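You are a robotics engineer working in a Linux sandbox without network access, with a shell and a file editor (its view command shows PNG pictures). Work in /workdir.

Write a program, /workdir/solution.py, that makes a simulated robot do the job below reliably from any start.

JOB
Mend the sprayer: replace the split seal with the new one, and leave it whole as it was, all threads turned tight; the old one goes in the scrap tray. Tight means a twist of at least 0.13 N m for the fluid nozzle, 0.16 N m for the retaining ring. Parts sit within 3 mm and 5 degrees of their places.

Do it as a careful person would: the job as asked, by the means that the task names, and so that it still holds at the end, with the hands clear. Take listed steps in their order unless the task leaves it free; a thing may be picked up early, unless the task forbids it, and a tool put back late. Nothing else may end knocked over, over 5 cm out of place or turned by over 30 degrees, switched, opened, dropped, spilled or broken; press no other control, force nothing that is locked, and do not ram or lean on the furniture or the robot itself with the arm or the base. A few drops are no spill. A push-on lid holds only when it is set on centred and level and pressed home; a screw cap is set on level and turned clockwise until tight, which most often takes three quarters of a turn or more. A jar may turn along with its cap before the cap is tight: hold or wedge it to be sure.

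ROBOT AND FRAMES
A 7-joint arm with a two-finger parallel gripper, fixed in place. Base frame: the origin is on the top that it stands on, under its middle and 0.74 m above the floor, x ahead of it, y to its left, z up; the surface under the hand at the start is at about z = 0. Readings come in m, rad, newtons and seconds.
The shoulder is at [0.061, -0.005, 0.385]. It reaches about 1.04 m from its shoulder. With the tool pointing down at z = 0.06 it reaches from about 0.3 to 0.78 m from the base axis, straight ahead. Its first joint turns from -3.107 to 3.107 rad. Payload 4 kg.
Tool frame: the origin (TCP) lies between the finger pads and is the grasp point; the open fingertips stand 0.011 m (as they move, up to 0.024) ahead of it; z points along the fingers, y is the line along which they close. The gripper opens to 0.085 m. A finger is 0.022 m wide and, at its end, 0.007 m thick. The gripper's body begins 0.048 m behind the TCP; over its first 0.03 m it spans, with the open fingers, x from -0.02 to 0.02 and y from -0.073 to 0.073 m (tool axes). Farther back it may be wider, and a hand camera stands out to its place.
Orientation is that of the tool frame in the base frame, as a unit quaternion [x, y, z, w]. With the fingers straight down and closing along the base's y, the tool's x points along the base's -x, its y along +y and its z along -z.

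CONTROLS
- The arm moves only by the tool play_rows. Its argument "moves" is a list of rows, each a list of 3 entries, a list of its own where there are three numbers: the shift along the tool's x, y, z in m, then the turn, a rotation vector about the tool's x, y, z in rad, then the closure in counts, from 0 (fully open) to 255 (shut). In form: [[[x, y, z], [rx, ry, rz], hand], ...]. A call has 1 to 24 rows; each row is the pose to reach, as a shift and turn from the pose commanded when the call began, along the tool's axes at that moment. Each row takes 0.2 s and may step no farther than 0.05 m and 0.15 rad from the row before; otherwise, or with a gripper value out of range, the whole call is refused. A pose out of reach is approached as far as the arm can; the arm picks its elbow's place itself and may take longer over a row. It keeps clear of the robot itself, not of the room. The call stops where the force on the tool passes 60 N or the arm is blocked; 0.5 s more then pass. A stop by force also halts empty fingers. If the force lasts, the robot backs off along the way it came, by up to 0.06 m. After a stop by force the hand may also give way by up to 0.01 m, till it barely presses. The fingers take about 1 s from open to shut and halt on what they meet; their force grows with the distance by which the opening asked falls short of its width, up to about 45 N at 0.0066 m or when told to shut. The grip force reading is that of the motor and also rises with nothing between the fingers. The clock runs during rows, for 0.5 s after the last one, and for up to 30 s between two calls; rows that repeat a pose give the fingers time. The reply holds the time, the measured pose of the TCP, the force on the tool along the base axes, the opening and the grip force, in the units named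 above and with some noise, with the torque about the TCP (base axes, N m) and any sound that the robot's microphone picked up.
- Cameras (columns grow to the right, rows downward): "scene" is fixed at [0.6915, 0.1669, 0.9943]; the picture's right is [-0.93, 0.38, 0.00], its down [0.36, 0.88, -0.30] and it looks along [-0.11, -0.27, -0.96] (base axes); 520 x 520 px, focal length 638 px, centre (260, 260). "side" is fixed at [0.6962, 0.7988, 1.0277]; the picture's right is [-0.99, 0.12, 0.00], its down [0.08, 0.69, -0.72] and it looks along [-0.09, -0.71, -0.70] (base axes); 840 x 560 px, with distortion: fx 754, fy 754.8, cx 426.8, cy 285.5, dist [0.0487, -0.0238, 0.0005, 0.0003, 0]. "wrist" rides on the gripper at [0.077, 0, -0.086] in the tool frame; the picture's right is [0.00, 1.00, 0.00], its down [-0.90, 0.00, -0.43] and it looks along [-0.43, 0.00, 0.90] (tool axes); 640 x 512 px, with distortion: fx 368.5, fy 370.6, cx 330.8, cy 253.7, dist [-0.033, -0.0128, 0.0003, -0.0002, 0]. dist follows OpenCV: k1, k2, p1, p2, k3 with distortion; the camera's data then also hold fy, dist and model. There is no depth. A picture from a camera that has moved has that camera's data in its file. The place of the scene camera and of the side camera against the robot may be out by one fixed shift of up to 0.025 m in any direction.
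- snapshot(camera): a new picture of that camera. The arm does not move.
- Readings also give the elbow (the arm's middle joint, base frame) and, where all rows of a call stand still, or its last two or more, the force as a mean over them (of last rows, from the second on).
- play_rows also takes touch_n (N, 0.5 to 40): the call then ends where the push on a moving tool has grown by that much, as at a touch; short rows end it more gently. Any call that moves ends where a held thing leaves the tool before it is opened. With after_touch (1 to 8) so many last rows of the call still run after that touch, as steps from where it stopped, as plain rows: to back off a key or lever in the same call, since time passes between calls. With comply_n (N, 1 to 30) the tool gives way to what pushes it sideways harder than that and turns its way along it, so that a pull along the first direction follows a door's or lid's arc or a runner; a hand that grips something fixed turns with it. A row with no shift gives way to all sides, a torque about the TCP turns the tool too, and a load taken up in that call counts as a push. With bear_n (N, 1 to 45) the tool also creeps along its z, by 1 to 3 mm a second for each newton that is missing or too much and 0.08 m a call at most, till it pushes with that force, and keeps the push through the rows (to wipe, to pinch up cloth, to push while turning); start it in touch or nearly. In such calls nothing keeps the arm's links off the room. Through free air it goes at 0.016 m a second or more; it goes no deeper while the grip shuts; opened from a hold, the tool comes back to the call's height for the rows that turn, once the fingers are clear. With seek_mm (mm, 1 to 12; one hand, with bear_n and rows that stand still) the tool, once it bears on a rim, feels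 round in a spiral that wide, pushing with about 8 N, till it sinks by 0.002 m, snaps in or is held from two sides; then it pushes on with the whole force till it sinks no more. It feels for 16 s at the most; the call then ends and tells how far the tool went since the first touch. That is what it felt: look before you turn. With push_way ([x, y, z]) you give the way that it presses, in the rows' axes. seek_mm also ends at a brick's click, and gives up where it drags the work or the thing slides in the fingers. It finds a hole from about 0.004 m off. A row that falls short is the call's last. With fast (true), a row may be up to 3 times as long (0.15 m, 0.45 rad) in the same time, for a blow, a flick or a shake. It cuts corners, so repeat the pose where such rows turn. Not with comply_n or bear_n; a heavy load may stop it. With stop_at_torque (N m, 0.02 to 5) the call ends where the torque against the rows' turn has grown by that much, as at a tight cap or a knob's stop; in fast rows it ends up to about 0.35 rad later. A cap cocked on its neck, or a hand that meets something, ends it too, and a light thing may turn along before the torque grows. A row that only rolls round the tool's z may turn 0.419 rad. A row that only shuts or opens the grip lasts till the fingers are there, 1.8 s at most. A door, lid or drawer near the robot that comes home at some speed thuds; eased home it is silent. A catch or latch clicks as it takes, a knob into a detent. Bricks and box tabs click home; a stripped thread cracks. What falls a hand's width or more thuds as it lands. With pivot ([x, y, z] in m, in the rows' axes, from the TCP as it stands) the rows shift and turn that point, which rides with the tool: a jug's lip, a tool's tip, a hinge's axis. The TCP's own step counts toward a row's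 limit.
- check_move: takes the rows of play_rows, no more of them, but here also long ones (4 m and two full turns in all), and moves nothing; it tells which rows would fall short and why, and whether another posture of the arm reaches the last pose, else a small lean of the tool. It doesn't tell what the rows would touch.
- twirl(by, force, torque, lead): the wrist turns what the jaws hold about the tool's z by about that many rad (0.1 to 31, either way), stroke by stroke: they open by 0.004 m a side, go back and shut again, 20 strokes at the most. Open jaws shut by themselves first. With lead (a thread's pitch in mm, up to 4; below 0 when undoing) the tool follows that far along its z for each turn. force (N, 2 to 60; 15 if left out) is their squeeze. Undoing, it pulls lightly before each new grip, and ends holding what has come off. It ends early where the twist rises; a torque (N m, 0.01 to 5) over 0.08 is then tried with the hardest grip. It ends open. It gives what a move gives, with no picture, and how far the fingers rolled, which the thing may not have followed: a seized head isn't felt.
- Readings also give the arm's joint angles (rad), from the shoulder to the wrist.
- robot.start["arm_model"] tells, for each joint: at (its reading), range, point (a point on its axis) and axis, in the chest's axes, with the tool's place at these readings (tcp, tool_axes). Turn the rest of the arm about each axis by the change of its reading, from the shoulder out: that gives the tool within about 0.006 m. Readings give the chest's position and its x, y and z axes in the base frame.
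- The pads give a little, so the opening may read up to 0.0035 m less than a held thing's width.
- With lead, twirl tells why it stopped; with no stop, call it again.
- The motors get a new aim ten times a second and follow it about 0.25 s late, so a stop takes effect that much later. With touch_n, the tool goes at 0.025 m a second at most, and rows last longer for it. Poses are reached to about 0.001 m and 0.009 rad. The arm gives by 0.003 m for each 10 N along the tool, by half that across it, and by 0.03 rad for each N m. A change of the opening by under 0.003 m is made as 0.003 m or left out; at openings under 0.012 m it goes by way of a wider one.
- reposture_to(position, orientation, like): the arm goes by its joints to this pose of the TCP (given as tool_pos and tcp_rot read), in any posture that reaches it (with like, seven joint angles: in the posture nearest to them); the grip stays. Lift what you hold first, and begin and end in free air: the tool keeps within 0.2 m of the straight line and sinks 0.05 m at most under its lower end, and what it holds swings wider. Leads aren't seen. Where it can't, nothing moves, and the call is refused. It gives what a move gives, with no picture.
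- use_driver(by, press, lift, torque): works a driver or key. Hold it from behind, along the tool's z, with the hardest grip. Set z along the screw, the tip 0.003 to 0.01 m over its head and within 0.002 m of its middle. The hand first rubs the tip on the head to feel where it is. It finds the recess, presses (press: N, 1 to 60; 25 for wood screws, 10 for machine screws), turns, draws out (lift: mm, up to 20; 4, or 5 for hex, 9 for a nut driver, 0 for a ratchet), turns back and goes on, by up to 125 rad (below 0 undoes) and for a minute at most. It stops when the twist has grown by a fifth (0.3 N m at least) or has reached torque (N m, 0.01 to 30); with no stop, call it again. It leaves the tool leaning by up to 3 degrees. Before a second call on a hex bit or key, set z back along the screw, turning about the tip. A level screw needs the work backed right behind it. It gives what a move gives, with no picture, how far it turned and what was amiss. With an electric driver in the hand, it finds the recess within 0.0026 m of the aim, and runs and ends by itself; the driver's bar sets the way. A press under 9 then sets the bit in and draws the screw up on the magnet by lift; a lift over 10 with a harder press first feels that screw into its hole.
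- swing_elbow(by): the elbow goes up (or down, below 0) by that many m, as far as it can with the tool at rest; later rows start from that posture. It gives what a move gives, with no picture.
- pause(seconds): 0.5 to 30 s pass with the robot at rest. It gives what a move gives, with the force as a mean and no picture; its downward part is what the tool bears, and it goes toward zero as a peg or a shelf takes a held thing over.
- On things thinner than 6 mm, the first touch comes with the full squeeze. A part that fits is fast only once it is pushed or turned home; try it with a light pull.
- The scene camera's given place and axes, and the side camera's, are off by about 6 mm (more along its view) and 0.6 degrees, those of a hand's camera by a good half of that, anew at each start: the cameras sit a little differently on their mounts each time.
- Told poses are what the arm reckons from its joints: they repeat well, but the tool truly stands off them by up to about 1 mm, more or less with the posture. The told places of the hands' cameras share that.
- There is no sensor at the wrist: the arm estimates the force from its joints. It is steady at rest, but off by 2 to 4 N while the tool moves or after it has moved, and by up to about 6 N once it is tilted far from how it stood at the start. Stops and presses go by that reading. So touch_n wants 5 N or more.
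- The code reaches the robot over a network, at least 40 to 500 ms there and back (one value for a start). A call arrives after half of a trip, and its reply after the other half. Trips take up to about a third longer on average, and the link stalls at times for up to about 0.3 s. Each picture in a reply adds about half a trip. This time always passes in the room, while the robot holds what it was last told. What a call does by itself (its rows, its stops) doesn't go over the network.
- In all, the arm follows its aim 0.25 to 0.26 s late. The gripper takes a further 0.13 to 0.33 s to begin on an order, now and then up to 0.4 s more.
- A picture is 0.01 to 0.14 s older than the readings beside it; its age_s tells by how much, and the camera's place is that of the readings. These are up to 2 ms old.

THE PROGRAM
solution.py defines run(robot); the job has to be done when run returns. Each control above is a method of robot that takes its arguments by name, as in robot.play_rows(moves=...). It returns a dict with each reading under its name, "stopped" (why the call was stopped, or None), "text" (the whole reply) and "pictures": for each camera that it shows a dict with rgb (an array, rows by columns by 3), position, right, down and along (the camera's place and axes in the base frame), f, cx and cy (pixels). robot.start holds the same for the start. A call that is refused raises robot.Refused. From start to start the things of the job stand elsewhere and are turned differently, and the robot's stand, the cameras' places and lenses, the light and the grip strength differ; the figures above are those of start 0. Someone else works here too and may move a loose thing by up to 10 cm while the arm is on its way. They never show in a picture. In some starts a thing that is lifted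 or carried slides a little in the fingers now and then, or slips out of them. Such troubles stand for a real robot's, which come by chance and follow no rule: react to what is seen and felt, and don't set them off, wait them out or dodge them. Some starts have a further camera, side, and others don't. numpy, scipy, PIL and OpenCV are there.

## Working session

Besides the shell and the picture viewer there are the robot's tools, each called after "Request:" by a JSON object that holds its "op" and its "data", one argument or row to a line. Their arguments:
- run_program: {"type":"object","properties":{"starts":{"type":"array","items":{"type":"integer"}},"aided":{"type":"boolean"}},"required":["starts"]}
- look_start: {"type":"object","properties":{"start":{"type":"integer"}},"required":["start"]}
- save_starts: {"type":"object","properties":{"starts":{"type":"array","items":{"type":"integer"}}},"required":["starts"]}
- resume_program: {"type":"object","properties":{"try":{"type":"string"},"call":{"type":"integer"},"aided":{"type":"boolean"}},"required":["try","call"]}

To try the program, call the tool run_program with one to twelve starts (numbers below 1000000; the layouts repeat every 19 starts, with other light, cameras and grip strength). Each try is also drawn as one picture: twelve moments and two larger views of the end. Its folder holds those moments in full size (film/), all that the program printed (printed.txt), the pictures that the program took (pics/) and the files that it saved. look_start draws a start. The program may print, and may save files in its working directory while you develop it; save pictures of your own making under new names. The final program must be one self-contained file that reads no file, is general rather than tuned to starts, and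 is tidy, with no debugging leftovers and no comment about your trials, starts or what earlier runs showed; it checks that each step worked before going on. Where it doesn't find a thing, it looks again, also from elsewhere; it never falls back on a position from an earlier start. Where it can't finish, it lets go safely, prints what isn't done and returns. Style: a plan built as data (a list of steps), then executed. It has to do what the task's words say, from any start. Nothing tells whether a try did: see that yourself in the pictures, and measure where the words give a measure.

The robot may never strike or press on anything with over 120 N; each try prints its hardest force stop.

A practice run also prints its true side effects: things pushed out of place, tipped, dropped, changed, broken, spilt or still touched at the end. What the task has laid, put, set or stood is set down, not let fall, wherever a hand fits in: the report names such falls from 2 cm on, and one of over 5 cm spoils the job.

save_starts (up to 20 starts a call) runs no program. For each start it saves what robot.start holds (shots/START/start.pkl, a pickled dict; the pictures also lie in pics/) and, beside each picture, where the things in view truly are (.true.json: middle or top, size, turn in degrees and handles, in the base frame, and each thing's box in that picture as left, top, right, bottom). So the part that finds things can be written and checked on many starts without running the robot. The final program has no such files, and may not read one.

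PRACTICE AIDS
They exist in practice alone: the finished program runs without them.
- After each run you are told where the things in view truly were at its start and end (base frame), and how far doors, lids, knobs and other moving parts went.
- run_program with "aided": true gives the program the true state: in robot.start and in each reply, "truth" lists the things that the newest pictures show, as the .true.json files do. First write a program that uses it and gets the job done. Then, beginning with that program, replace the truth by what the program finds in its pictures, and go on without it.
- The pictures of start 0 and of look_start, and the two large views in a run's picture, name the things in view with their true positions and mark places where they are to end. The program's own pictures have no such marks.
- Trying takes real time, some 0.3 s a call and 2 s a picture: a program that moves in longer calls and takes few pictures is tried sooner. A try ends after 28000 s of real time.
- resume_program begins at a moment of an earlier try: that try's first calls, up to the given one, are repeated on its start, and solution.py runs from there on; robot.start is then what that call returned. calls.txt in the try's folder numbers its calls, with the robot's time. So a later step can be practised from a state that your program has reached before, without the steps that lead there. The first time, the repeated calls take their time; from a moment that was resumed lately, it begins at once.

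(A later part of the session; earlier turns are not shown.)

```bash
cd /workdir && ls && wc -l src/*.py && cat build.sh && cat src/00_head.py src/30_arm.py
```

```text
M0.pkl
M1.pkl
M2.pkl
M3.pkl
MF.pkl
__pycache__
base.py
build.sh
cal1.py
cal2.py
cal3.py
cal4.py
col1.py
data.py
dev.py
e1.py
e2.py
e3.py
e4.py
e5.py
ed.py
ends.py
ex1.py
ex2.py
ex3.py
ex4.py
ex5.py
ex6.py
ex7.py
ex8.py
ex_stat.py
exa.py
exb.py
exc.py
exd.py
f1.py
f2.py
f3.py
f4.py
f5.py
f6.py
g1.py
g2.py
g3.py
g4.py
g5.py
g6.py
g7.py
geo.py
horn.py
lg.py
mont.py
off.py
old_view.py
par1.py
pics
runs
shots
show.py
slips.py
solution.py
src
src_016
src_018
src_022
start0
t1.py
t2.py
t3.py
t4.py
t5.py
t6.py
t7.py
t8.py
t9.py
t_l.py
top.py
tri.py
tw.py
v
vis0.py
  245 src/00_head.py
  158 src/10_view.py
  221 src/20_find.py
  205 src/30_arm.py
  178 src/40_bench.py
  187 src/50_look.py
  254 src/60_work.py
   44 src/70_plan.py
 1492 total
#!/bin/bash
# usage: build.sh [dev files...]
cd /workdir; cat src/*.py "$@" > solution.py; python -c "import ast;ast.parse(open('solution.py').read())"; wc -l solution.py
"""Mend the spray gun: strip its head, scrap the split seal and rebuild it on the new one.

Things are found by fitting their outlines to the edges in the wrist camera's pictures.
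Lengths are in m and angles in rad, but for the tables that are given with mm().
"""

import itertools
from dataclasses import dataclass, replace
from functools import cached_property
from operator import itemgetter
from typing import NamedTuple

import cv2
import numpy as np
from scipy.ndimage import distance_transform_edt, gaussian_filter1d
from scipy.spatial.transform import Rotation as Rot


class Setback(Exception):
    """A step did not work out; it may be tried again."""


# ---------------------------------------------------------------- geometry

UP = np.array([0.0, 0.0, 1.0])
LEVEL = np.eye(3)[:2]
UPRIGHT = Rot.identity()


def mm(*values):
    return np.array(values, float) / 1000


def wrap(angle, period=2 * np.pi):
    return (angle + period / 2) % period - period / 2


def way(angle):
    """The level unit vector at this angle, or one for each of several."""
    return np.stack([np.cos(angle), np.sin(angle), 0 * angle], -1)


def spin(angle):
    return Rot.from_rotvec(angle * UP)


def apart(a, b):
    """The level distance between places."""
    return np.linalg.norm((a - b)[..., :2], axis=-1)


def lattice(*axes):
    return np.stack(np.meshgrid(*axes, indexing="ij"), -1).reshape(-1, len(axes))


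def circle(radius, z, middle=0.0):
    """Points and tangents of a level circle."""
    ways = way(np.linspace(0, 2 * np.pi, max(16, int(radius * 5000)), endpoint=False))
    return middle + ways * radius + z * UP, np.cross(UP, ways)


def line(start, end, gap=0.0015):
    """Points and tangents of a straight line."""
    length = np.linalg.norm(end - start)
    count = max(2, int(length / gap))
    shares = (np.arange(count)[:, None] + 0.5) / count
    return start + shares * (end - start), np.tile((end - start) / length, (count, 1))


def join(outlines):
    return tuple(np.concatenate(each) for each in zip(*outlines))


# ---------------------------------------------------------------- the things

# A colour is three ranges, each against the bench top: lightness, blue over red, and green.
BENCH_TOP = ((-0.6, 0.4), (-0.15, 0.19), (-0.07, 0.07))
SURELY_BENCH = ((-0.6, 0.4), (-0.15, 0.11), (-0.07, 0.07))
TRAY_RED = ((-1.3, 0.3), (-1.0, 0.0), (-0.6, -0.12))
NOT_RED = ((-2.0, 2.0), (-2.0, 2.0), (-0.08, 2.0))
STAND_GREEN = ((-1.0, -0.05), (0.05, 0.65), (0.045, 0.25))


@dataclass(frozen=True, eq=False)
class Part:
    """A round part of the gun's head; its place is the middle of its underside."""

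    name: str
    section: np.ndarray  # (radius, height) of the corners of its cut, the outer wall first
    rims: np.ndarray     # (radius, height) of its edges, the plainest from above first
    face: np.ndarray     # (radius, height) of a circle on which its colour shows
    colour: tuple
    plain: float         # the contrast from which its outline counts as seen
    width: float         # between the pads
    hold: float          # height of the TCP over its underside
    seat: float          # height of its underside on the gun
    entry: float         # height of what it has to pass over to get there
    rests: tuple         # (tilt in degrees, height of its place) of the other ways it can lie
    ribs: int = 0        # how many show on its outer wall
    pitch: float = 0.0
    tight: float = 0.0   # the twist in N m that its thread has to bear

    @cached_property
    def solid(self):
        """Its cut as a picture with four cells to the mm."""
        cut = np.zeros((160, 120), np.uint8)
        cv2.fillPoly(cut, [np.int32(self.section * 4000 + [0, 8])], 1)
        return cv2.erode(cut, np.ones((3, 3), np.uint8))

    def hides(self, points, eye):
        """Which of these points, in its own frame, it hides from the eye."""
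        rays = (eye - points) / np.linalg.norm(eye - points, axis=1, keepdims=True)
        along = np.arange(0.0015, 0.06, 0.0007)[:, None]
        x, y, z = (points[:, None] + rays[:, None] * along).T * 4000
        cells = np.clip(z + 8, 0, 159).astype(int), np.clip(np.hypot(x, y), 0, 119).astype(int)
        return self.solid[cells].any(0)

    def outline(self, eye, turn=UPRIGHT, ribs=0):
        """Its edges as they show to an eye at this offset from its place."""
        eye = turn.inv().apply(eye)
        edges = [circle(*rim) for rim in self.rims]
        edges += [line(*(r * way(2 * np.pi * k / ribs) + z * UP for r, z in self.section[:2]))
                  for k in range(ribs)]
        for (r0, z0), (r1, z1) in zip(self.section, self.section[1:]):
            flare = r0 + (r1 - r0) * (eye[2] - z0) / (z1 - z0) if z1 > z0 else np.inf
            for side in (1, -1) if abs(flare) < 0.5 * np.hypot(*eye[:2]) else ():
                out = way(np.arctan2(eye[1], eye[0]) + side * np.arccos(flare / np.hypot(*eye[:2])))
                edges.append(line(r0 * out + z0 * UP, r1 * out + z1 * UP))
        points, tangents = join(edges)
        shown = ~self.hides(points, eye)
        return turn.apply(points[shown]), turn.apply(tangents[shown])


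RING = Part(
    "retaining ring",
    section=mm((21.3, 0), (21.3, 32.4), (14.4, 32.4), (14.4, 30), (18.5, 30), (18.5, 0)),
    rims=mm((21.1, 32.4), (14.35, 32.4), (21.3, -0.5)), face=mm(18, 32.4),
    colour=((-1.3, 0.6), (0.5, 1.8), (-0.1, 0.25)), plain=0.58,
    width=0.0445, hold=0.033, seat=0.0904, entry=0.146,
    rests=((90, 0.0213), (180, 0.0324)), pitch=0.0015, tight=0.16)
CAP = Part(
    "air cap",
    section=mm((14, 3), (14, 19), (12, 22), (0, 22), (0, 20), (10, 12), (10, 0), (16.5, 0),
               (16.5, 3)),
    rims=mm((13.85, 18.7), (2.8, 22), (11.9, 22), (16.5, 1.3)), face=mm(5, 22),
    colour=((-1.3, 0.7), (-0.95, 0.1), (0.09, 0.4)), plain=0.52,
    width=0.0275, hold=0.0275, seat=0.1147, entry=0.137,
    rests=((99, 0.0168), (124, 0.0222), (180, 0.0308)))
NOZZLE = Part(
    "fluid nozzle",
    section=mm((9.6, 0), (9.6, 7.5), (9.4, 10.7), (3.6, 17.3), (1.4, 21.7), (0, 21.7), (0, 9),
               (5.2, 9), (5.2, 0)),
    rims=mm((9.6, 10.7), (1.55, 21.7), (9.4, 0)), face=mm(7, 14),
    colour=((-0.6, 0.5), (0.08, 0.5), (-0.08, 0.08)), plain=0.46,
    width=0.0188, hold=0.026, seat=0.115, entry=0.124,
    rests=((90, 0.0095), (127, 0.0138)), ribs=24, pitch=0.00125, tight=0.13)
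BAFFLE = Part(
    "air baffle",
    section=mm((16, 0), (16, 8.7), (5.3, 8.7), (5.3, 0)),
    rims=mm((15.85, 8.6), (5.3, 8.2), (15.7, 0.4)), face=mm(8.5, 8.7),
    colour=((-1.8, -0.3), (0.12, 0.6), (-0.09, 0.09)), plain=0.58,
    width=0.0316, hold=0.026, seat=0.1062, entry=0.124, rests=((90, 0.016),))
NEW_SEAL = Part(
    "new seal",
    section=mm((15.4, 0), (15.4, 8), (5.2, 8), (5.2, 0)),
    rims=mm((15.4, 7.8), (5.1, 7.4), (15.3, 0.2)), face=mm(10, 8),
    colour=((-0.15, 0.8), (0.17, 0.55), (-0.09, 0.09)), plain=0.55,
    width=0.0307, hold=0.0255, seat=0.098, entry=0.124, rests=((90, 0.0154),))
OLD_SEAL = replace(NEW_SEAL, name="split seal",
                   colour=((-1.1, 0.0), (-0.5, 0.1), (-0.06, 0.12)))

THREAD = 6 * np.pi  # both threads take three turns
TRAY_FLOOR, TRAY_RIM, TRAY_SIZE = 0.004, 0.026, (0.10, 0.13)

# The gun's frame lies on the bench under its head, with x toward its handle.
BARE_HEAD = mm((19, 98), (5.5, 124))  # (radius, top) of the barrel and of its stem
STAND_PLATE = mm(20, 150, -55, 55, 8)  # a box: from x to x, from y to y, and its top
GUN_BOXES = np.r_[[STAND_PLATE], mm(
    (-52, 0, -9, 9, 82), (-8, 8, -32, 0, 55),      # the inlet and the knob
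    (0, 95, -12, 12, 76), (95, 150, -12, 12, 48),  # the trigger and the handle
    (65, 117, -30, 30, 39), (86, 98, 0, 61, 25))]  # the stand's jaws and their screw
STAND_TOP = lattice(mm(45, 55, 65, 110, 120), mm(-48, -40, 40, 48), mm(6))
STAND_EDGES = join(
    [circle(0.0039, 0.0094, mm(x, y, 0)) for x in (33, 136.9) for y in (-42.9, 42.9)]
    + [line(mm(20, y, 5.2), mm(150, y, 5.2), 0.006) for y in (-54.9, 54.9)]
    + [line(mm(x, 20 * side, 5.2), mm(x, 50 * side, 5.2), 0.005)
       for x in (19.7, 150) for side in (1, -1)])
HEAD_EDGES = join([circle(*rim) for rim in mm((21.3, 122.8), (2.85, 136.7), (1.67, 136.7))])


def horn_edges():
    """Points and tangents on the cap's two horns, and the normals of the faces meeting there."""
    foot, top = lattice(mm(22), mm(-3.7, 3.7), mm(5.5, 12.1)), \
        lattice(mm(30.8), mm(-3.8, 3.8), mm(9.1, 11.8))
    edges = []
    for side in (1, -1):
        corners = np.r_[foot, top][:, ::-1] * [side, side, 1]
        for first, bit in itertools.product(range(8), (1, 2, 4)):
            if not first & bit:
                points, tangents = line(corners[first], corners[first + bit], 0.001)
                normals = []
                for other in {1, 2, 4} - {bit}:
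                    a, b, c, d = corners[np.arange(8) & other == first & other]
                    normal = np.cross(d - a, c - b)
                    normals.append(normal * np.sign(normal @ (a - corners.mean(0))))
                edges.append((points, tangents, np.tile(normals, (len(points), 1, 1))))
    return join(edges)


HORN_EDGES, HORN_WIDTH = horn_edges(), 0.0075


# ---------------------------------------------------------------- the hand

WIDE_OPEN = 0.085
HAND_BOXES = mm(((-40, 40), (-40, 40), (-200, -78)), ((40, 100), (-20, 20), (-120, -75)),
                ((40, 90), (-50, 50), (-170, -125)), ((-62, -30), (-25, 25), (-120, -75)),
                ((-48, 48), (-55, 55), (-350, -200)))


def tip_reach(opening):
    """How far the fingertips stand ahead of the TCP."""
    return np.sqrt(0.0565 ** 2 - (opening / 2 - 0.0055) ** 2) - 0.0317


def finger_boxes(opening):
    """Boxes in the tool frame that hold the fingers and the gripper's body."""
    half, tip = 500 * opening, 1000 * tip_reach(opening)
    right = mm(((-11.8, 11.8), (half - 0.6, half + 9), (-20, tip + 0.8)),
               ((-11.8, 11.8), (half, half + 18), (-30, tip - 12)),
               ((-18, 18), (half, half + 32), (-45, tip - 36)),
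               ((-20, 20), (0, 73), (-78, -47)))
    return np.r_[right, right * [[1], [-1], [1]]]


def pad_edges():
    """The edges of the wide open pads that face the wrist camera, in the tool frame."""
    ends = mm(((10.4, 44.4, -23.7), (10.4, 44.4, 6.5)), ((10.4, 49.6, -23.7), (10.4, 49.6, 6.5)),
              ((10.4, 45.4, -25.7), (10.4, 48.6, -25.7)), ((10.4, 45.4, 8.5), (10.4, 48.6, 8.5)),
              ((-11.45, 42.9, -21.7), (-11.45, 42.9, 6.8)), ((-6.5, 42.9, 11.8), (5.4, 42.9, 11.8)))
    return join(line(a, b, min(0.002, np.linalg.norm(b - a) / 8))
                for a, b in np.r_[ends, ends * [1, -1, 1]])


PAD_EDGES = pad_edges()


# ---------------------------------------------------------------- moving the arm

SHOULDER = np.array([0.06, 0.0, 0.385])
UPPER_ARM, FOREARM, WRIST_TO_TCP = 0.421, 0.314, 0.31
WRIST_REACH, WRIST_BEND = (0.258, 0.70), 1.95
LOW, HIGH = 0.195, 0.34  # heights of travel: over the gun, and over everything
ROWS, STILL = 22, [[0, 0, 0], [0, 0, 0]]


def bearing(place):
    """The direction from the arm's first axis to a place."""
    return np.arctan2(place[1] - SHOULDER[1], place[0] - SHOULDER[0])


class Pose(NamedTuple):
    """The TCP's place, the direction of the tool's x, and how far the fingers lean that way."""

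    place: np.ndarray
    heading: float
    lean: float = 0.0

    @property
    def turn(self):
        return Rot.from_euler("ZXY", [self.heading, np.pi, self.lean])

    def at(self, z):
        return self._replace(place=np.r_[self.place[:2], z])

    def upright(self, z):
        return self._replace(lean=0.0).at(z).within_reach()

    def raised(self, by):
        return self.at(self.place[2] + by)

    def is_near(self, other):
        turn = (self.turn.inv() * other.turn).magnitude()
        return apart(self.place, other.place) < 0.02 and turn < 0.2

    @property
    def wrist(self):
        """The wrist's place, from the shoulder."""
        return self.place - self.turn.apply(WRIST_TO_TCP * UP) - SHOULDER

    def within_reach(self):
        """The same pose, shifted toward or away from the arm as far as it needs that."""
        wrist = self.wrist
        limits = np.sqrt(np.maximum(np.square(WRIST_REACH) - wrist[2] ** 2, 0.23 ** 2))
        share = np.clip(np.hypot(*wrist[:2]), *limits) / np.hypot(*wrist[:2])
        return self._replace(place=self.place + (share - 1) * wrist[:2] @ LEVEL)

    def is_in_reach(self):
        if apart(self.within_reach().place, self.place) > 1e-6:
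            return False
        wrist, span = self.wrist, np.linalg.norm(self.wrist)
        slope = np.arcsin(wrist[2] / span) - np.arccos(
            (span ** 2 + FOREARM ** 2 - UPPER_ARM ** 2) / (2 * span * FOREARM))
        forearm = way(bearing(wrist + SHOULDER)) * np.cos(slope) + UP * np.sin(slope)
        return forearm @ self.turn.apply(UP) > np.cos(WRIST_BEND)

    def lifted(self, z):
        """The same pose, over the gun and as far on up to this height as the arm can hold it."""
        poses = [self.at(height).within_reach() for height in np.linspace(LOW, z, 6)]
        return max(poses, key=lambda pose: pose.place[2] * pose.is_in_reach())


def facing(place, z, roll=0.0):
    """The upright pose at height z over a place, rolled by this much from its bearing."""
    return Pose(place, bearing(place) + roll).at(z)


def arc(start, goal, step):
    """Poses in short steps from one pose to another, round the arm's first axis."""
    first, last = (np.array([apart(pose.place, SHOULDER), bearing(pose.place), pose.place[2],
                             pose.heading, pose.lean]) for pose in (start, goal))
    change = np.abs(last - first)
    length = np.linalg.norm(change[:3] * [1, max(first[0], last[0]), 1])
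    count = int(max(length / step, change[3] / 0.13) + change[4] / 0.1) + 1
    poses = [Pose(SHOULDER + out * way(angle), heading, lean).at(z)
             for out, angle, z, heading, lean in np.linspace(first, last, count + 1)[1:]]
    return [pose.within_reach() for pose in poses] if change[4] > 0.05 else poses


class Arm:
    """The robot's controls, with moves in the base frame."""

    def __init__(self, robot):
        self.robot, self.reading, self.closure, self.span = robot, robot.start, 0, 0.0
        self.aim = self.measured  # the commanded place and turn, as far as they are known

    @property
    def measured(self):
        return np.array(self.reading["tool_pos"]), Rot.from_quat(self.reading["tcp_rot"])

    @property
    def opening(self):
        return self.reading["width"]

    @property
    def joints(self):
        return self.reading["joint angles"]

    @property
    def pose(self):
        place, turn = self.measured
        _, y, z = turn.as_matrix().T
        roughly = bearing(place) + self.joints[4] + self.joints[6]
        heading = roughly + wrap(np.arctan2(y[0], -y[1]) - roughly)
        return Pose(place, heading, np.arctan2(z @ way(heading), -z[2]))

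    def call(self, control, may_stop=False, **arguments):
        """Use a control; returns why it stopped early, where that is allowed."""
        try:
            self.reading = getattr(self.robot, control)(**arguments)
        except self.robot.Refused as refusal:
            raise Setback(f"the robot refused: {refusal}") from refusal
        self.aim, stopped = self.measured, self.reading["stopped"]
        if stopped and (not may_stop or "left the tool" in stopped):
            raise Setback(stopped)
        return stopped

    def play(self, rows, may_stop=False, **guards):
        """Play (shift, turn) rows. The arm scatters round its aim, so that is kept track of."""
        place, turn = self.aim
        moves = [[np.asarray(shift).tolist(), np.asarray(rotation).tolist(), self.closure]
                 for shift, rotation in rows]
        stopped = self.call("play_rows", may_stop or bool(guards), moves=moves, **guards)
        place, turn = place + turn.apply(moves[-1][0]), turn * Rot.from_rotvec(moves[-1][1])
        miss, tilt = self.aim[0] - place, (turn.inv() * self.aim[1]).as_rotvec()
        if not stopped and np.linalg.norm(miss) < 0.0025 and np.linalg.norm(tilt) < 0.03:
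            self.aim = place + 0.3 * miss, turn * Rot.from_rotvec(0.3 * tilt)
        return stopped

    def move(self, goal, step=0.04, within=0.003, **guards):
        """Move to a pose; returns whether a guard ended the move."""
        for _ in range(6):
            poses, back = arc(self.pose, goal, step), self.aim[1].inv()
            rows = [(back.apply(pose.place - self.aim[0]), (back * pose.turn).as_rotvec())
                    for pose in poses[:ROWS]]
            if self.play(rows + rows[-1:], **guards):
                return True
            miss = np.linalg.norm(self.pose.place - goal.place)
            if len(poses) <= ROWS and (guards or miss < within):
                return False
        if miss > 0.003:
            raise Setback("the arm can't get to a pose")
        return False

    def rise(self, z):
        """Go straight up to this height."""
        if z > self.pose.place[2] + 0.004:
            self.move(self.pose.at(z).within_reach(), 0.025)

    def stand_clear(self, z):
        """Go up to this height, and only there point the fingers straight down."""
        self.rise(self.pose.lifted(z).place[2])
        if abs(self.pose.lean) > 0.05:
            self.move(self.pose.upright(max(z, self.pose.place[2])))
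        self.rise(z)

    def lower(self, goal, step=0.002):
        """Go down to a pose till something is touched; returns how far above it that was."""
        self.move(goal, step, touch_n=6)
        return self.pose.place[2] - goal.place[2]

    def roll(self, angle, pitch=0.0, **guards):
        """Roll clockwise about the fingers' axis, following a thread of this pitch."""
        angles = np.linspace(0, angle, int(abs(angle) / 0.39) + 2)[1:]
        return self.play([(a * pitch / (2 * np.pi) * UP, a * UP) for a in angles], **guards)

    def open(self, width=WIDE_OPEN):
        self.closure = int(np.clip(255 * (1 - width / WIDE_OPEN), 0, 255))
        self.play([STILL], may_stop=True)

    def squeeze(self):
        self.open(0.0)
        self.span = self.opening

    def holds_on(self):
        """Whether the fingers are still on what they last shut on."""
        return self.closure == 255 and self.opening > self.span - 0.005

    def straighten(self):
        """Bring the elbow up over the line from the shoulder to the tool, and unwind the wrist."""
        self.stand_clear(0.39)
        for out, share in ((0.55, 1), (0.5, 0.8), (0.55, 0.8), (0.48, 0.5)):
            pose = facing(SHOULDER + out * way(share * bearing(self.pose.place)), 0.39)
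            try:
                self.call("reposture_to", position=pose.place.tolist(),
                          orientation=pose.turn.as_quat().tolist(),
                          like=[float(pose.heading), 0.55, 0, 1.2, 0, 1.4, 0])
                return
            except Setback:  # the robot's own body is in the way here
                self.move(pose._replace(heading=self.pose.heading))
        raise Setback("the arm finds no way to a plain posture")

    def ease_posture(self):
        if self.joints[5] < 0 or abs(self.joints[4]) > 1.8:
            self.straighten()
        elif abs(self.joints[2]) > 0.6:
            self.call("swing_elbow", True, by=0.3)

    def picture(self, camera="wrist"):
        return self.robot.snapshot(camera=camera)["pictures"][camera]
```

```bash
cd /workdir && cat src/60_work.py src/70_plan.py
```

```text
# ---------------------------------------------------------------- the work

STROKE = 5.0  # how far the wrist turns a part in one grip


class Mender(Scout):
    """Handles the parts."""

    def __init__(self, robot):
        super().__init__(robot)
        self.held = self.offset = None  # the loose part in the hand, and its place there

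    def release(self):
        self.held = None
        self.arm.open(self.arm.opening + GAPE)

    def grip(self, part, pose):
        """Go down to a pose and shut the fingers; returns whether the part is between them."""
        if self.arm.lower(pose, 0.005) > 0.002:
            raise Setback(f"the fingers met something on their way to the {part.name}")
        self.arm.move(pose, within=0.0008)
        self.arm.squeeze()
        return abs(self.arm.opening - part.width) < 0.006

    def fit_in_hand(self, view, reach):
        """The held part's place in the tool frame, within reach of its last, and its score."""
        place = view.hand_place + view.hand_turn.apply(self.offset)
        fit = fit_part(view, self.held, place, reach, way(self.arm.pose.heading)[None])
        return view.hand_turn.inv().apply(fit.place - view.hand_place), fit.score

    def has_slid(self):
        view = self.look()
        (near, near_score), (best, score) = (self.fit_in_hand(view, r) for r in (0.0002, 0.005))
        offset = best if score > near_score + 0.04 else near
        return score < self.held.plain - 0.12 or np.linalg.norm(offset - self.offset) > 0.0009

    def stroke(self, part, turned, angle, **guards):
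        """Grip a threaded part afresh, when it is turned so far from tight, and turn it on."""
        pose = facing(self.bench.seat(part), self.bench.seat(part)[2] + part.hold, angle / 2)
        pose = pose.raised(turned / (2 * np.pi) * part.pitch)
        self.arm.open(part.width + 0.008)
        self.arm.roll(self.arm.pose.heading - pose.heading)
        self.arm.move(pose, within=0.001)
        self.arm.squeeze()
        return self.arm.roll(angle, part.pitch, **guards)

    def lift_off(self, part):
        """Undo a part and lift it off the gun; returns False if it isn't there."""
        if part not in self.bench.on_gun:
            return False
        seat, has_fallen = self.bench.seat(part), part in self.bench.fallen
        pose = facing(seat, seat[2] + part.hold)
        self.arm.open(WIDE_OPEN if has_fallen else part.width + GAPE)
        self.travel(pose.at(LOW if has_fallen else max(pose.place[2] + 0.02, 0.165)))
        if self.grip(part, pose):
            for turned in np.arange(0, THREAD, STROKE) if part.pitch else ():
                self.stroke(part, turned, -STROKE)
            if self.arm.move(self.arm.pose.raised(0.012), 0.003, touch_n=10):
                raise Setback(f"the {part.name} doesn't come off")
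            self.held = part
            self.bench.fallen.discard(part)
        else:
            self.release()
            self.bench.fallen.add(part)
        self.bench.on_gun.discard(part)
        self.arm.rise(LOW)
        return self.held is not None

    def stand_up(self, part):
        """If a part has fallen, find it and turn it over till it stands."""
        for _ in range(5):
            if part not in self.bench.fallen:
                return
            lie = self.find_fallen(part)
            if lie.turn.apply(UP)[2] > 0.99:
                self.bench.fallen.discard(part)
                return
            pose, lean = self.bench.righting(part, lie)
            self.arm.open(part.width + WIDE_GAPE)
            self.travel(pose.raised(HOVER))
            self.grasp(part, pose)
            self.arm.rise(LOW)
            self.park(lean)
        raise Setback(f"the {part.name} doesn't stand up")

    def grasp(self, part, pose):
        self.bench.failed.append(pose)  # till it proves otherwise
        if not (self.grip(part, pose) or part in self.bench.fallen and self.arm.opening > 0.006):
            raise Setback(f"the fingers missed the {part.name}")
        self.bench.failed.pop()
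        self.held = part

    def pick(self, part):
        """Pick a part up from the bench."""
        self.grasp(part, self.locate(part))
        place, turn = self.arm.measured
        self.offset = turn.inv().apply(self.bench.places[part] - place) * [1, 0, 1]
        self.offset, _ = self.fit_in_hand(self.look(), 0.003)
        self.arm.rise(LOW)

    def set_down(self, pose):
        """Lower the held part from its hover till it stands, and let go."""
        if self.arm.lower(pose.raised(-0.006), 0.003) > 0.035:
            raise Setback(f"something is in the way of the {self.held.name}")
        self.release()
        self.arm.move(pose.raised(HOVER), 0.025)

    def park(self, lean=None):
        """Put the held part on a free spot of the bench, with the hand in this lean or as it is."""
        part, lean = self.held, self.arm.pose.lean if lean is None else lean
        spot, pose = self.bench.free_spot(part, lean if abs(lean) > 0.05 else 0.0)
        self.bench.places[part] = spot
        self.travel(pose.raised(HOVER))
        self.set_down(pose)
        view = self.look()
        fit = fit_part(view, part, spot, 0.004)
        if is_seen(view, part, fit):
            self.bench.places[part] = fit.place
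        else:
            self.bench.fallen.add(part)

    def mount(self, part):
        """Lower the held part onto the gun till it rests on its seat or its thread."""
        seat = self.bench.seat(part)
        pose = Pose(seat, bearing(seat))
        pose = pose._replace(place=seat - pose.turn.apply(self.offset))
        entry = pose.raised(part.entry - part.seat + 0.004)
        self.travel(entry.raised(0.008))
        if self.has_slid():
            raise Setback(f"the {part.name} has slid in the fingers")
        self.arm.move(entry, within=0.0006)
        highest = 0.002 + (0.001 + part.pitch * THREAD / (2 * np.pi)) * (part.pitch > 0)
        for attempt in range(3):
            self.arm.lower((self.arm.pose if attempt else pose).at(pose.place[2] - 0.004))
            if self.arm.pose.place[2] - pose.place[2] < highest:
                self.held = None
                self.bench.on_gun.add(part)
                del self.bench.places[part]
                return
            if attempt == 0:
                self.arm.play([STILL] * 4, bear_n=10, seek_mm=3)
        self.bench.fallen.add(part)
        raise Setback(f"the {part.name} doesn't go on")

    def screw_tight(self, part):
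        """Run the mounted part down its thread, and turn it till it has twice borne its twist."""
        self.arm.move(self.arm.pose.raised(0.0005))
        self.arm.roll(STROKE / 2, part.pitch)
        for left in np.arange(THREAD - STROKE / 2, STROKE, -STROKE):
            if self.stroke(part, left, STROKE, stop_at_torque=0.4):
                break
        borne = 0
        for _ in range(24):
            self.stroke(part, STROKE / 2, STROKE / 2)
            twist = self.arm.reading["torque"][2]
            self.arm.open(part.width + 0.008)
            borne += twist - self.arm.reading["torque"][2] > part.tight + 0.02
            if borne == 2:
                return
        raise Setback(f"the {part.name} doesn't get tight")

    def lies_in_tray(self, part):
        faint = replace(part, colour=NOT_RED, plain=0.8 * part.plain)
        return bool(upright_sightings(self.look(), faint, self.bench.places[TRAY][2], TRAY_RED))

    # The steps of the plan.

    def locate(self, part):
        self.stand_up(part)
        return self.find(part)

    def take_off(self, part):
        if self.lift_off(part):
            self.park()
        self.stand_up(part)

    def scrap(self, part):
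        if not self.lift_off(part):
            self.find_tray()
            self.travel(facing(self.bench.places[TRAY], LOW).within_reach())
            if self.lies_in_tray(part):
                return
            self.pick(part)
        for _ in range(3):
            side, pose = self.bench.way_into_tray(part, self.arm.pose.place)
            self.travel(side)
            self.arm.move(pose.raised(SKIM), 0.025)
            if self.look().share(circle(0.04, 0.003, self.bench.places[TRAY])[0], TRAY_RED) > 0.65:
                break
            self.find_tray()
        else:
            raise Setback("the scrap tray is not where it seemed")
        self.bench.places[part] = self.bench.places[TRAY]
        self.set_down(pose)
        if not self.lies_in_tray(part):
            raise Setback(f"the {part.name} doesn't show in the tray")

    def put_on(self, part):
        self.take_off(part)
        self.pick(part)
        while abs(self.arm.pose.lean) > 0.05:
            self.park()
            self.pick(part)
        self.mount(part)
        if part.pitch:
            self.screw_tight(part)
        self.release()
        if self.height_on_gun(part) > 0.002:
            raise Setback(f"the {part.name} doesn't sit on its seat")

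    def align_cap(self):
        """Turn the cap by its horns till they lie along the gun."""
        seat, yaw = self.bench.seat(CAP), self.bench.gun.turn.as_rotvec()[2]
        for _ in range(4):
            error = self.cap_error()
            if abs(error) < np.radians(1.5):
                return
            pose = facing(seat, seat[2] + 0.0488, wrap(yaw + error / 2 - bearing(seat), np.pi))
            start, end = (pose._replace(heading=pose.heading + s * error / 2) for s in (1, -1))
            self.arm.open(0.035)
            self.travel(start.raised(0.012))
            self.arm.lower(start, 0.005)
            self.arm.move(start, within=0.0008)
            self.arm.squeeze()
            self.arm.move(end)
            self.arm.open(0.035)
        raise Setback("the cap's horns don't stay along the gun")

    def close_head(self):
        """Screw the ring on over the cap, whose horns have to stay along the gun."""
        self.take_off(RING)
        self.align_cap()
        self.put_on(RING)
        if abs(self.cap_error()) > np.radians(3.5):
            raise Setback("the cap has turned with the ring")

    def withdraw(self):
        self.arm.open()
        self.arm.stand_clear(HIGH)

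    def recover(self):
        """Get the hand empty and clear after a setback."""
        if self.held and self.arm.holds_on():
            self.arm.rise(LOW)
            self.park()
        elif self.held:
            self.bench.places[self.held] = self.arm.pose.at(self.bench.level).place
            self.bench.fallen.add(self.held)
            if apart(self.arm.pose.place, self.bench.gun.place) < 0.04:
                self.bench.on_gun.add(self.held)
        self.release()
        self.arm.rise(LOW)


# ---------------------------------------------------------------- the plan

PLAN = [
    ("find the gun", Mender.survey),
    ("find the new seal", Mender.locate, NEW_SEAL),
    ("find the scrap tray", Mender.find_tray),
    ("take off the retaining ring", Mender.take_off, RING),
    ("take off the air cap", Mender.take_off, CAP),
    ("take off the fluid nozzle", Mender.take_off, NOZZLE),
    ("take off the air baffle", Mender.take_off, BAFFLE),
    ("put the split seal in the scrap tray", Mender.scrap, OLD_SEAL),
    ("put on the new seal", Mender.put_on, NEW_SEAL),
    ("put on the air baffle", Mender.put_on, BAFFLE),
    ("screw the fluid nozzle on tight", Mender.put_on, NOZZLE),
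    ("put on the air cap", Mender.put_on, CAP),
    ("line up the cap and screw the retaining ring on tight", Mender.close_head),
    ("take the hand away", Mender.withdraw),
]
ATTEMPTS = 6


def works(what, action, *arguments):
    try:
        action(*arguments)
    except Setback as setback:
        print(f"Setback ({what}): {setback}")
        return False
    return True


def run(robot):
    mender = Mender(robot)
    for number, (what, action, *arguments) in enumerate(PLAN):
        for _ in range(ATTEMPTS):
            if works(what, action, mender, *arguments):
                break
            any(works("clear the hand", mender.recover) for _ in range(ATTEMPTS))
        else:
            works("take the hand away", mender.withdraw)
            print("Not done:", "; ".join(step[0] for step in PLAN[number:]))
            return
    print("The sprayer is mended.")
```

```bash
cd /workdir && cat src/40_bench.py src/50_look.py
```

```text
# ---------------------------------------------------------------- what stands where

TRAY = "scrap tray"
CELL, TALL = 0.01, 0.28  # of the bench's map; the height allowed for what isn't known
HOVER = 0.045  # the hand looks at a thing from this far over its grasp
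GAPE, WIDE_GAPE = 0.02, 0.03  # and is this much wider open than it, if it stands or lies
SKIM = 0.04    # a thing is carried this far over the tray's floor
LEANS = np.radians([0, -8, 8, -16, 16, -24, 24, 32, 40, 48])
LEAN_RANGE = (-0.7, 1.0)  # beyond it the camera or the wrist meets the bench
ROLLS = np.radians(np.arange(-150, 151, 15))


def hand_points(opening):
    """Points all through the hand and wrist, in the tool frame."""
    return np.concatenate([lattice(*[np.linspace(*span, 5) for span in box])
                           for box in np.r_[finger_boxes(opening), HAND_BOXES]])


def grasp_pose(part, place, heading, lean=0.0):
    """The pose in which the lowest bit of the pads holds a part that stands at this place."""
    turn, tip = Pose(place, heading, lean).turn, tip_reach(part.width)
    contact = turn.apply([-0.007 * np.clip(lean / 0.3, -1, 1), 0, tip - 0.004])
    depth = tip * np.cos(lean) + 0.011 * abs(np.sin(lean))
    return Pose(place - contact, heading, lean).at(place[2] + part.hold - tip + depth)


class Bench:
    """The gun, the last known places of the loose things, and a map of the bare bench top."""

    def __init__(self, gun):
        self.gun, self.level, self.places = gun, gun.place[2], {}
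        self.on_gun = {RING, CAP, NOZZLE, BAFFLE, OLD_SEAL}  # the parts that are or may be there
        self.fallen = set()  # the parts of which it isn't known where and how they lie
        self.failed = []     # the poses in which a grasp has failed
        self.blanks = []     # the places where a close look has shown nothing
        self.cells = lattice(np.arange(-0.3, 1.2, CELL), np.arange(-1.1, 1.1, CELL), self.level)
        self.cells = self.cells.reshape(-1, round(2.2 / CELL), 3)
        self.bare = np.zeros(self.cells.shape[:2], bool)
        self.low = self.gun_clearance(self.cells) < 0.02

    def seat(self, part):
        return self.gun.place + part.seat * UP

    def learn(self, view):
        """Add to the map what a view from high up shows."""
        def patches(colour):
            shown = np.uint8(view.shows(self.cells, colour))
            return cv2.morphologyEx(shown, cv2.MORPH_OPEN, np.ones((3, 3))) > 0

        self.bare |= patches(SURELY_BENCH)
        self.low |= patches(TRAY_RED)
        unknown = np.uint8(~self.bare & ~self.low)
        tall = unknown & cv2.dilate(cv2.medianBlur(unknown, 7), np.ones((7, 7)))
        self.to_tall = CELL * np.float32(distance_transform_edt(tall == 0)
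                                         - distance_transform_edt(tall))
        self.to_cover = CELL * np.float32(distance_transform_edt(self.bare))

    def read(self, layer, points):
        return sample(layer, (points - self.cells[0, 0])[..., [1, 0]] / CELL)

    def gun_clearance(self, points):
        x, y, z = np.moveaxis((points - self.gun.place) @ self.gun.turn.as_matrix(), -1, 0)
        head = [*BARE_HEAD, *(part.section.max(0) + [0, part.seat] for part in self.on_gun)]
        return np.min([np.maximum(np.hypot(x, y) - radius, z - top) for radius, top in head]
                      + [np.max([x0 - x, x - x1, y0 - y, y - y1, z - top], 0)
                         for x0, x1, y0, y1, top in GUN_BOXES], 0)

    def loose_clearance(self, points, but=()):
        """The distance of points from the loose things other than these."""
        gaps = [np.ones(points.shape[:-1])]
        for thing, place in self.places.items():
            radius, height = (0.08, TRAY_RIM) if thing is TRAY else thing.section.max(0)
            if thing not in but:
                gaps.append(np.maximum(apart(points, place) - radius,
                                       points[..., 2] - place[2] - height))
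        return np.min(gaps, 0)

    def tall_clearance(self, points):
        return np.maximum(self.read(self.to_tall, points), points[..., 2] - TALL)

    def is_hidden(self, part, place, view):
        """Whether the gun or another part is known to be at this place or in front of it."""
        sight = np.linspace(place + 0.006 * UP, view.place, 60)
        others = self.loose_clearance(sight, but=(part, TRAY))
        return np.minimum(self.gun_clearance(sight), others).min() < 0.005

    def ground(self, place):
        """The point under a place on the stand's plate, on the tray's floor or on the bench."""
        x, y, _ = self.gun.turn.inv().apply(place - self.gun.place)
        x0, x1, y0, y1, top = STAND_PLATE
        in_tray = TRAY in self.places and apart(place, self.places[TRAY]) < 0.055
        height = top if x0 < x < x1 and y0 < y < y1 else TRAY_FLOOR * in_tray
        return np.r_[place[:2], self.level + height]

    def lookout(self, place):
        """The nearest place over which the hand is well away from all that is tall or unknown."""
        free = np.r_[self.cells[self.to_tall > 0.12], [self.gun.place]]
        return free[apart(free, place).argmin()]

    def is_open(self, *route):
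        """Whether the way through these poses leads past all that is tall."""
        points = hand_points(WIDE_OPEN)[::3]
        return all(self.tall_clearance(pose.place + pose.turn.apply(points)).min() > 0.015
                   for start, goal in zip(route, route[1:]) for pose in arc(start, goal, 0.03))

    def costs(self, poses, opening, but=()):
        """The cost of each of these poses that the hand can come down to, with the pose."""
        points = hand_points(opening)
        for pose in poses:
            if pose.is_in_reach() and pose.at(LOW).is_in_reach():
                hand = pose.place + pose.turn.apply(points)
                to_gun, to_tall = self.gun_clearance(hand).min(), self.tall_clearance(hand).min()
                gap = min(to_gun, self.loose_clearance(hand, but).min())
                cramp = max(0.015 - gap, 0) + 0.2 * max(0.03 - to_tall, 0)
                risk = 50 * (gap < 0) + 6 * sum(pose.is_near(other) for other in self.failed)
                roll, lean = abs(pose.heading - bearing(pose.place)), abs(pose.lean)
                strain = 0.1 * roll + (0.5 + lean * (1 + roll)) * (lean > 0)
                if to_gun > -0.003 and to_tall > -0.03:
                    yield 150 * cramp + risk + strain, pose

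    def grasps(self, part, place, leans, rolls, gape=GAPE, but=()):
        poses = (grasp_pose(part, place, bearing(place) + roll, lean)
                 for lean, roll in itertools.product(leans, rolls))
        return self.costs(poses, part.width + gape, (part, *but))

    def approach(self, part, place, leans=LEANS, but=()):
        """The cost and pose of the best way to hold a part that stands at a place."""
        return min(self.grasps(part, place, leans, ROLLS, but=but), key=itemgetter(0),
                   default=(np.inf, None))

    def views_round(self, place):
        """Three poses for close looks at a place, from sides as far apart as there is room for."""
        poses = [facing(place, place[2] + 0.1, roll)._replace(lean=lean)
                 for lean, roll in itertools.product(LEANS, ROLLS)]
        choices = list(self.costs(poses, WIDE_OPEN))
        return [min(choices, key=lambda choice: choice[0] + abs(choice[1].heading - heading))[1]
                for heading in bearing(place) + np.array([2.1, 0, -2.1]) if choices]

    def righting(self, part, lie):
        """The pose to grip a lying part in, and the lean in which it is then most upright."""
        axis, choices = lie.turn.apply(UP), []
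        along = wrap(np.arctan2(axis[1], axis[0]) - bearing(lie.place) + np.array([0, np.pi]))
        rolls = np.r_[along[abs(along) < 2.7], ROLLS]
        place = lie.place + (part.width / 2 - 0.006 + tip_reach(part.width) - part.hold) * UP
        for cost, pose in self.grasps(part, place, np.linspace(*LEAN_RANGE, 18), rolls, WIDE_GAPE):
            upright = pose.lean + np.arctan2(axis @ way(pose.heading), axis[2])
            lean, askew = np.clip(upright, *LEAN_RANGE), abs(axis @ way(pose.heading + np.pi / 2))
            choices.append((cost + 6 * abs(upright - lean) + 40 * askew, pose, lean))
        if not choices:
            raise Setback(f"the hand can't get at the fallen {part.name}")
        return min(choices, key=itemgetter(0))[1:]

    def way_into_tray(self, part, start):
        """A pose beside the tray from which to skim over its rim, and the one to let go in."""
        cost, pose = self.approach(part, self.places[TRAY], but=(TRAY,))
        if pose is None:
            raise Setback("the scrap tray is out of reach")
        sides = (pose._replace(place=pose.place + SKIM * UP + 0.11 * way(angle))
                 for angle in np.arange(0, 2 * np.pi, 0.4))
        choices = [(cost, pose.raised(SKIM)), *self.costs(sides, part.width, but=(part, TRAY))]
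        return min(choices, key=lambda each: each[0] + 10 * apart(each[1].place, start))[1], pose

    def free_spot(self, part, lean=0.0):
        """A bare place near the gun with room all round, and the pose to put a part there."""
        spots = self.cells[::2, ::2].reshape(-1, 3)
        out = apart(spots, SHOULDER)
        lacks = [0.04 - self.read(self.to_cover, spots), 0.13 - self.read(self.to_tall, spots),
                 0.075 - self.gun_clearance(spots), 0.075 - self.loose_clearance(spots),
                 0.34 - out, out - 0.63]
        costs = apart(spots, self.gun.place) + 8 * np.maximum(lacks, 0).sum(0)
        best = np.argsort(costs)[:240:4] if lean else np.argsort(costs)[:3]
        choices = [(*self.approach(part, spots[k], [lean]), k) for k in best]
        cost, pose, k = min(choices, key=lambda choice: choice[0] + 5 * costs[choice[2]])
        if pose is None:
            raise Setback(f"there is no room to put the {part.name} down")
        return spots[k], pose


# ---------------------------------------------------------------- looking round

class Scout:
    """Takes the hand about, and finds things with its camera."""

    def __init__(self, robot):
        self.arm = Arm(robot)
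        self.fixed_cameras = [name for name in robot.start["pictures"] if name != "wrist"]
        self.rig = self.bench_tint = self.bench = None

    def look(self):
        view = View(self.arm.picture(), self.rig, self.arm.opening, self.bench_tint)
        if self.bench and view.hand_place[2] > HIGH - 0.01:
            self.bench.learn(view)
        return view

    def safe_height(self, z, *route):
        """This height if the route is known to be open, or else one that clears everything."""
        return z if self.bench and self.bench.is_open(*route) else max(z, HIGH)

    def travel(self, goal):
        """Go to a pose: directly if it is close by, or else up, upright across, and down."""
        arm, z = self.arm, max(goal.place[2], LOW)
        if arm.pose.is_near(goal):
            arm.rise(goal.place[2])
        else:
            arm.stand_clear(self.safe_height(LOW, arm.pose.at(LOW), arm.pose.upright(LOW)))
            arm.ease_posture()
            start = arm.pose.upright(max(arm.pose.place[2], z))
            z = self.safe_height(z, start, goal.upright(z), goal.at(z))
            arm.rise(z)
            arm.move(goal.upright(z))
            if goal.lean:
                arm.move(goal.lifted(z))
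            if goal.place[2] < LOW < z:
                arm.move(goal.at(LOW))
        arm.move(goal, 0.025)

    def search(self, sightings, near=None):
        """Sightings by the wrist camera: round a place, where fixed cameras hint, then all over."""
        def places():
            if near is not None:
                yield near
            for camera in self.fixed_cameras:
                yield from (hint.place for hint in sightings(View(self.arm.picture(camera)))[:2])
            if self.bench:
                yield from self.bench.gun.place + 0.3 * way(np.arange(0, 2 * np.pi, 1.3))
            else:
                yield self.arm.robot.start["tool_pos"]

        for place, roll in ((place, roll) for place in places() for roll in (0, 2.1, -2.1)):
            lookout = self.bench.lookout(place) if self.bench else place
            self.travel(facing(np.array(lookout), HIGH, roll).within_reach())
            yield from sightings(self.look())

    def survey(self):
        """Find the gun, calibrate the wrist camera on it and map the bench round it."""
        self.bench = self.bench_tint = None
        self.arm.open()
        self.arm.straighten()
        self.rig = rig_from_pads(self.arm.picture(), self.arm.reading)
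        gun = next(self.search(gun_sightings), None)
        if gun is None:
            raise Setback("the gun is nowhere to be seen")
        shots = []
        for z, roll in ((HIGH, 0), (HIGH, 1.25), (HIGH, 2.5), (0.18, 2.1), (0.18, 0), (0.18, -2.1),
                        (HIGH, -2.5), (HIGH, -1.25)):
            pose = facing(gun.place, z, roll)
            self.arm.move(pose.at(self.arm.pose.place[2]))
            self.arm.move(pose)
            shots.append((self.arm.picture(), self.arm.reading))
        self.rig, gun = calibrate(self.rig, shots, gun)
        views = [View(picture, self.rig, WIDE_OPEN) for picture, _ in shots]
        self.bench_tint = np.median([view.usual_tint for view in views], 0)
        self.bench = Bench(gun)
        for view in views:
            self.bench.learn(view)

    def loose_sightings(self, view, part):
        """Where a part is seen standing off the gun."""
        fits = upright_sightings(view, part, self.bench.level, BENCH_TOP, STAND_GREEN, TRAY_RED)
        fits = [fit._replace(place=self.bench.ground(fit.place)) for fit in fits]
        return [fit for fit in fits if not self.bench.is_hidden(part, fit.place, view)]

    def inspect(self, part, place):
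        """Follow a part from this place till the hand hovers over it; returns its grasp."""
        self.arm.open(part.width + GAPE)
        for _ in range(4):
            _, pose = self.bench.approach(part, place)
            if pose is None:
                return None
            self.travel(pose.raised(HOVER))
            view = self.look()
            fit = fit_part(view, part, place, 0.004)
            if not is_seen(view, part, fit):
                fit = next(iter(self.loose_sightings(view, part)), None)
            if fit is None:
                return None
            self.bench.places[part] = fit.place
            if apart(fit.place, place) < 0.004:
                return grasp_pose(part, fit.place, pose.heading, pose.lean)
            place = fit.place
        return None

    def find(self, part):
        """Find a part that stands on the bench and hover over it; returns its grasp."""
        last = self.bench.places.get(part)
        found = self.search(lambda view: self.loose_sightings(view, part), last)
        for place in itertools.chain([] if last is None else [last], (fit.place for fit in found)):
            pose = self.inspect(part, place)
            if pose:
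                return pose
        self.bench.fallen.add(part)
        raise Setback(f"the {part.name} is not found standing within reach")

    def lumps(self, view, part):
        """What in a view might be this part, standing or lying, and isn't another one."""
        bench = self.bench
        others = [fit.place for other in bench.places.keys() - {TRAY, part, *bench.fallen}
                  for fit in self.loose_sightings(view, other)[:1]
                  if apart(fit.place, bench.places[other]) < 0.12]
        found = self.loose_sightings(view, part) + lump_sightings(view, part, bench.level)
        return [lump for lump in found if bench.read(bench.to_tall, lump.place) > 0.015
                and not bench.is_hidden(part, bench.ground(lump.place), view)
                and all(apart(lump.place, other) > 0.02 for other in others)]

    def examine(self, part, place):
        """How a part lies near this place, by close views; None if it isn't there."""
        views = []
        for pose in self.bench.views_round(place):
            self.travel(pose)
            views.append(self.look())
        lumps = [lump.place for view in views for lump in self.lumps(view, part)
                 if apart(lump.place, place) < 0.035]
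        lie = lumps and fit_lying(views, part, self.bench.ground(np.median(lumps, 0)))
        return lie if lie and lie.score > 0.8 * part.plain else None

    def find_fallen(self, part):
        """Find a part on the bench in whatever way it lies."""
        bench = self.bench
        self.arm.open()
        for lump in self.search(lambda view: self.lumps(view, part), bench.places.get(part)):
            tried = bench.blanks + [pose.place for pose in bench.failed]
            if sum(apart(lump.place, place) < 0.015 for place in tried) < 3:
                bench.blanks.append(lump.place)  # till it proves otherwise
                lie = self.examine(part, lump.place)
                if lie:
                    bench.blanks.pop()
                    bench.places[part] = lie.place
                    return lie
        raise Setback(f"the {part.name} is nowhere to be seen")

    def find_tray(self):
        found = self.search(lambda view: tray_sightings(view, self.bench.level),
                            self.bench.places.get(TRAY))
        for tray in found:
            if tray.score > 0.9:
                self.bench.places[TRAY] = tray.place
                return
        raise Setback("the scrap tray is nowhere to be seen")

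    def views_of_head(self):
        """Two close views of the gun's head, from opposite sides."""
        first, second = (facing(self.bench.gun.place, 0.172, roll * np.pi) for roll in (0.5, -0.5))
        if self.arm.pose.heading < bearing(first.place):
            first, second = second, first
        self.arm.open()
        self.travel(first)
        view = self.look()
        self.arm.move(second)
        return view, self.look()

    def height_on_gun(self, part):
        """How far over its seat a part shows on the gun."""
        seat = self.bench.seat(part)
        fits = [fit_part(view, part, seat + 0.002 * UP, 0.005, UP[None])
                for view in self.views_of_head()]
        if np.mean([fit.score for fit in fits]) < part.plain - 0.1:
            return np.inf
        return np.mean([fit.place[2] for fit in fits]) - seat[2]

    def cap_error(self):
        """The angle from the gun's long axis to the line of the cap's horns."""
        yaw = horn_yaw(self.views_of_head(), self.bench.seat(CAP))
        return wrap(yaw - self.bench.gun.turn.as_rotvec()[2], np.pi)
```

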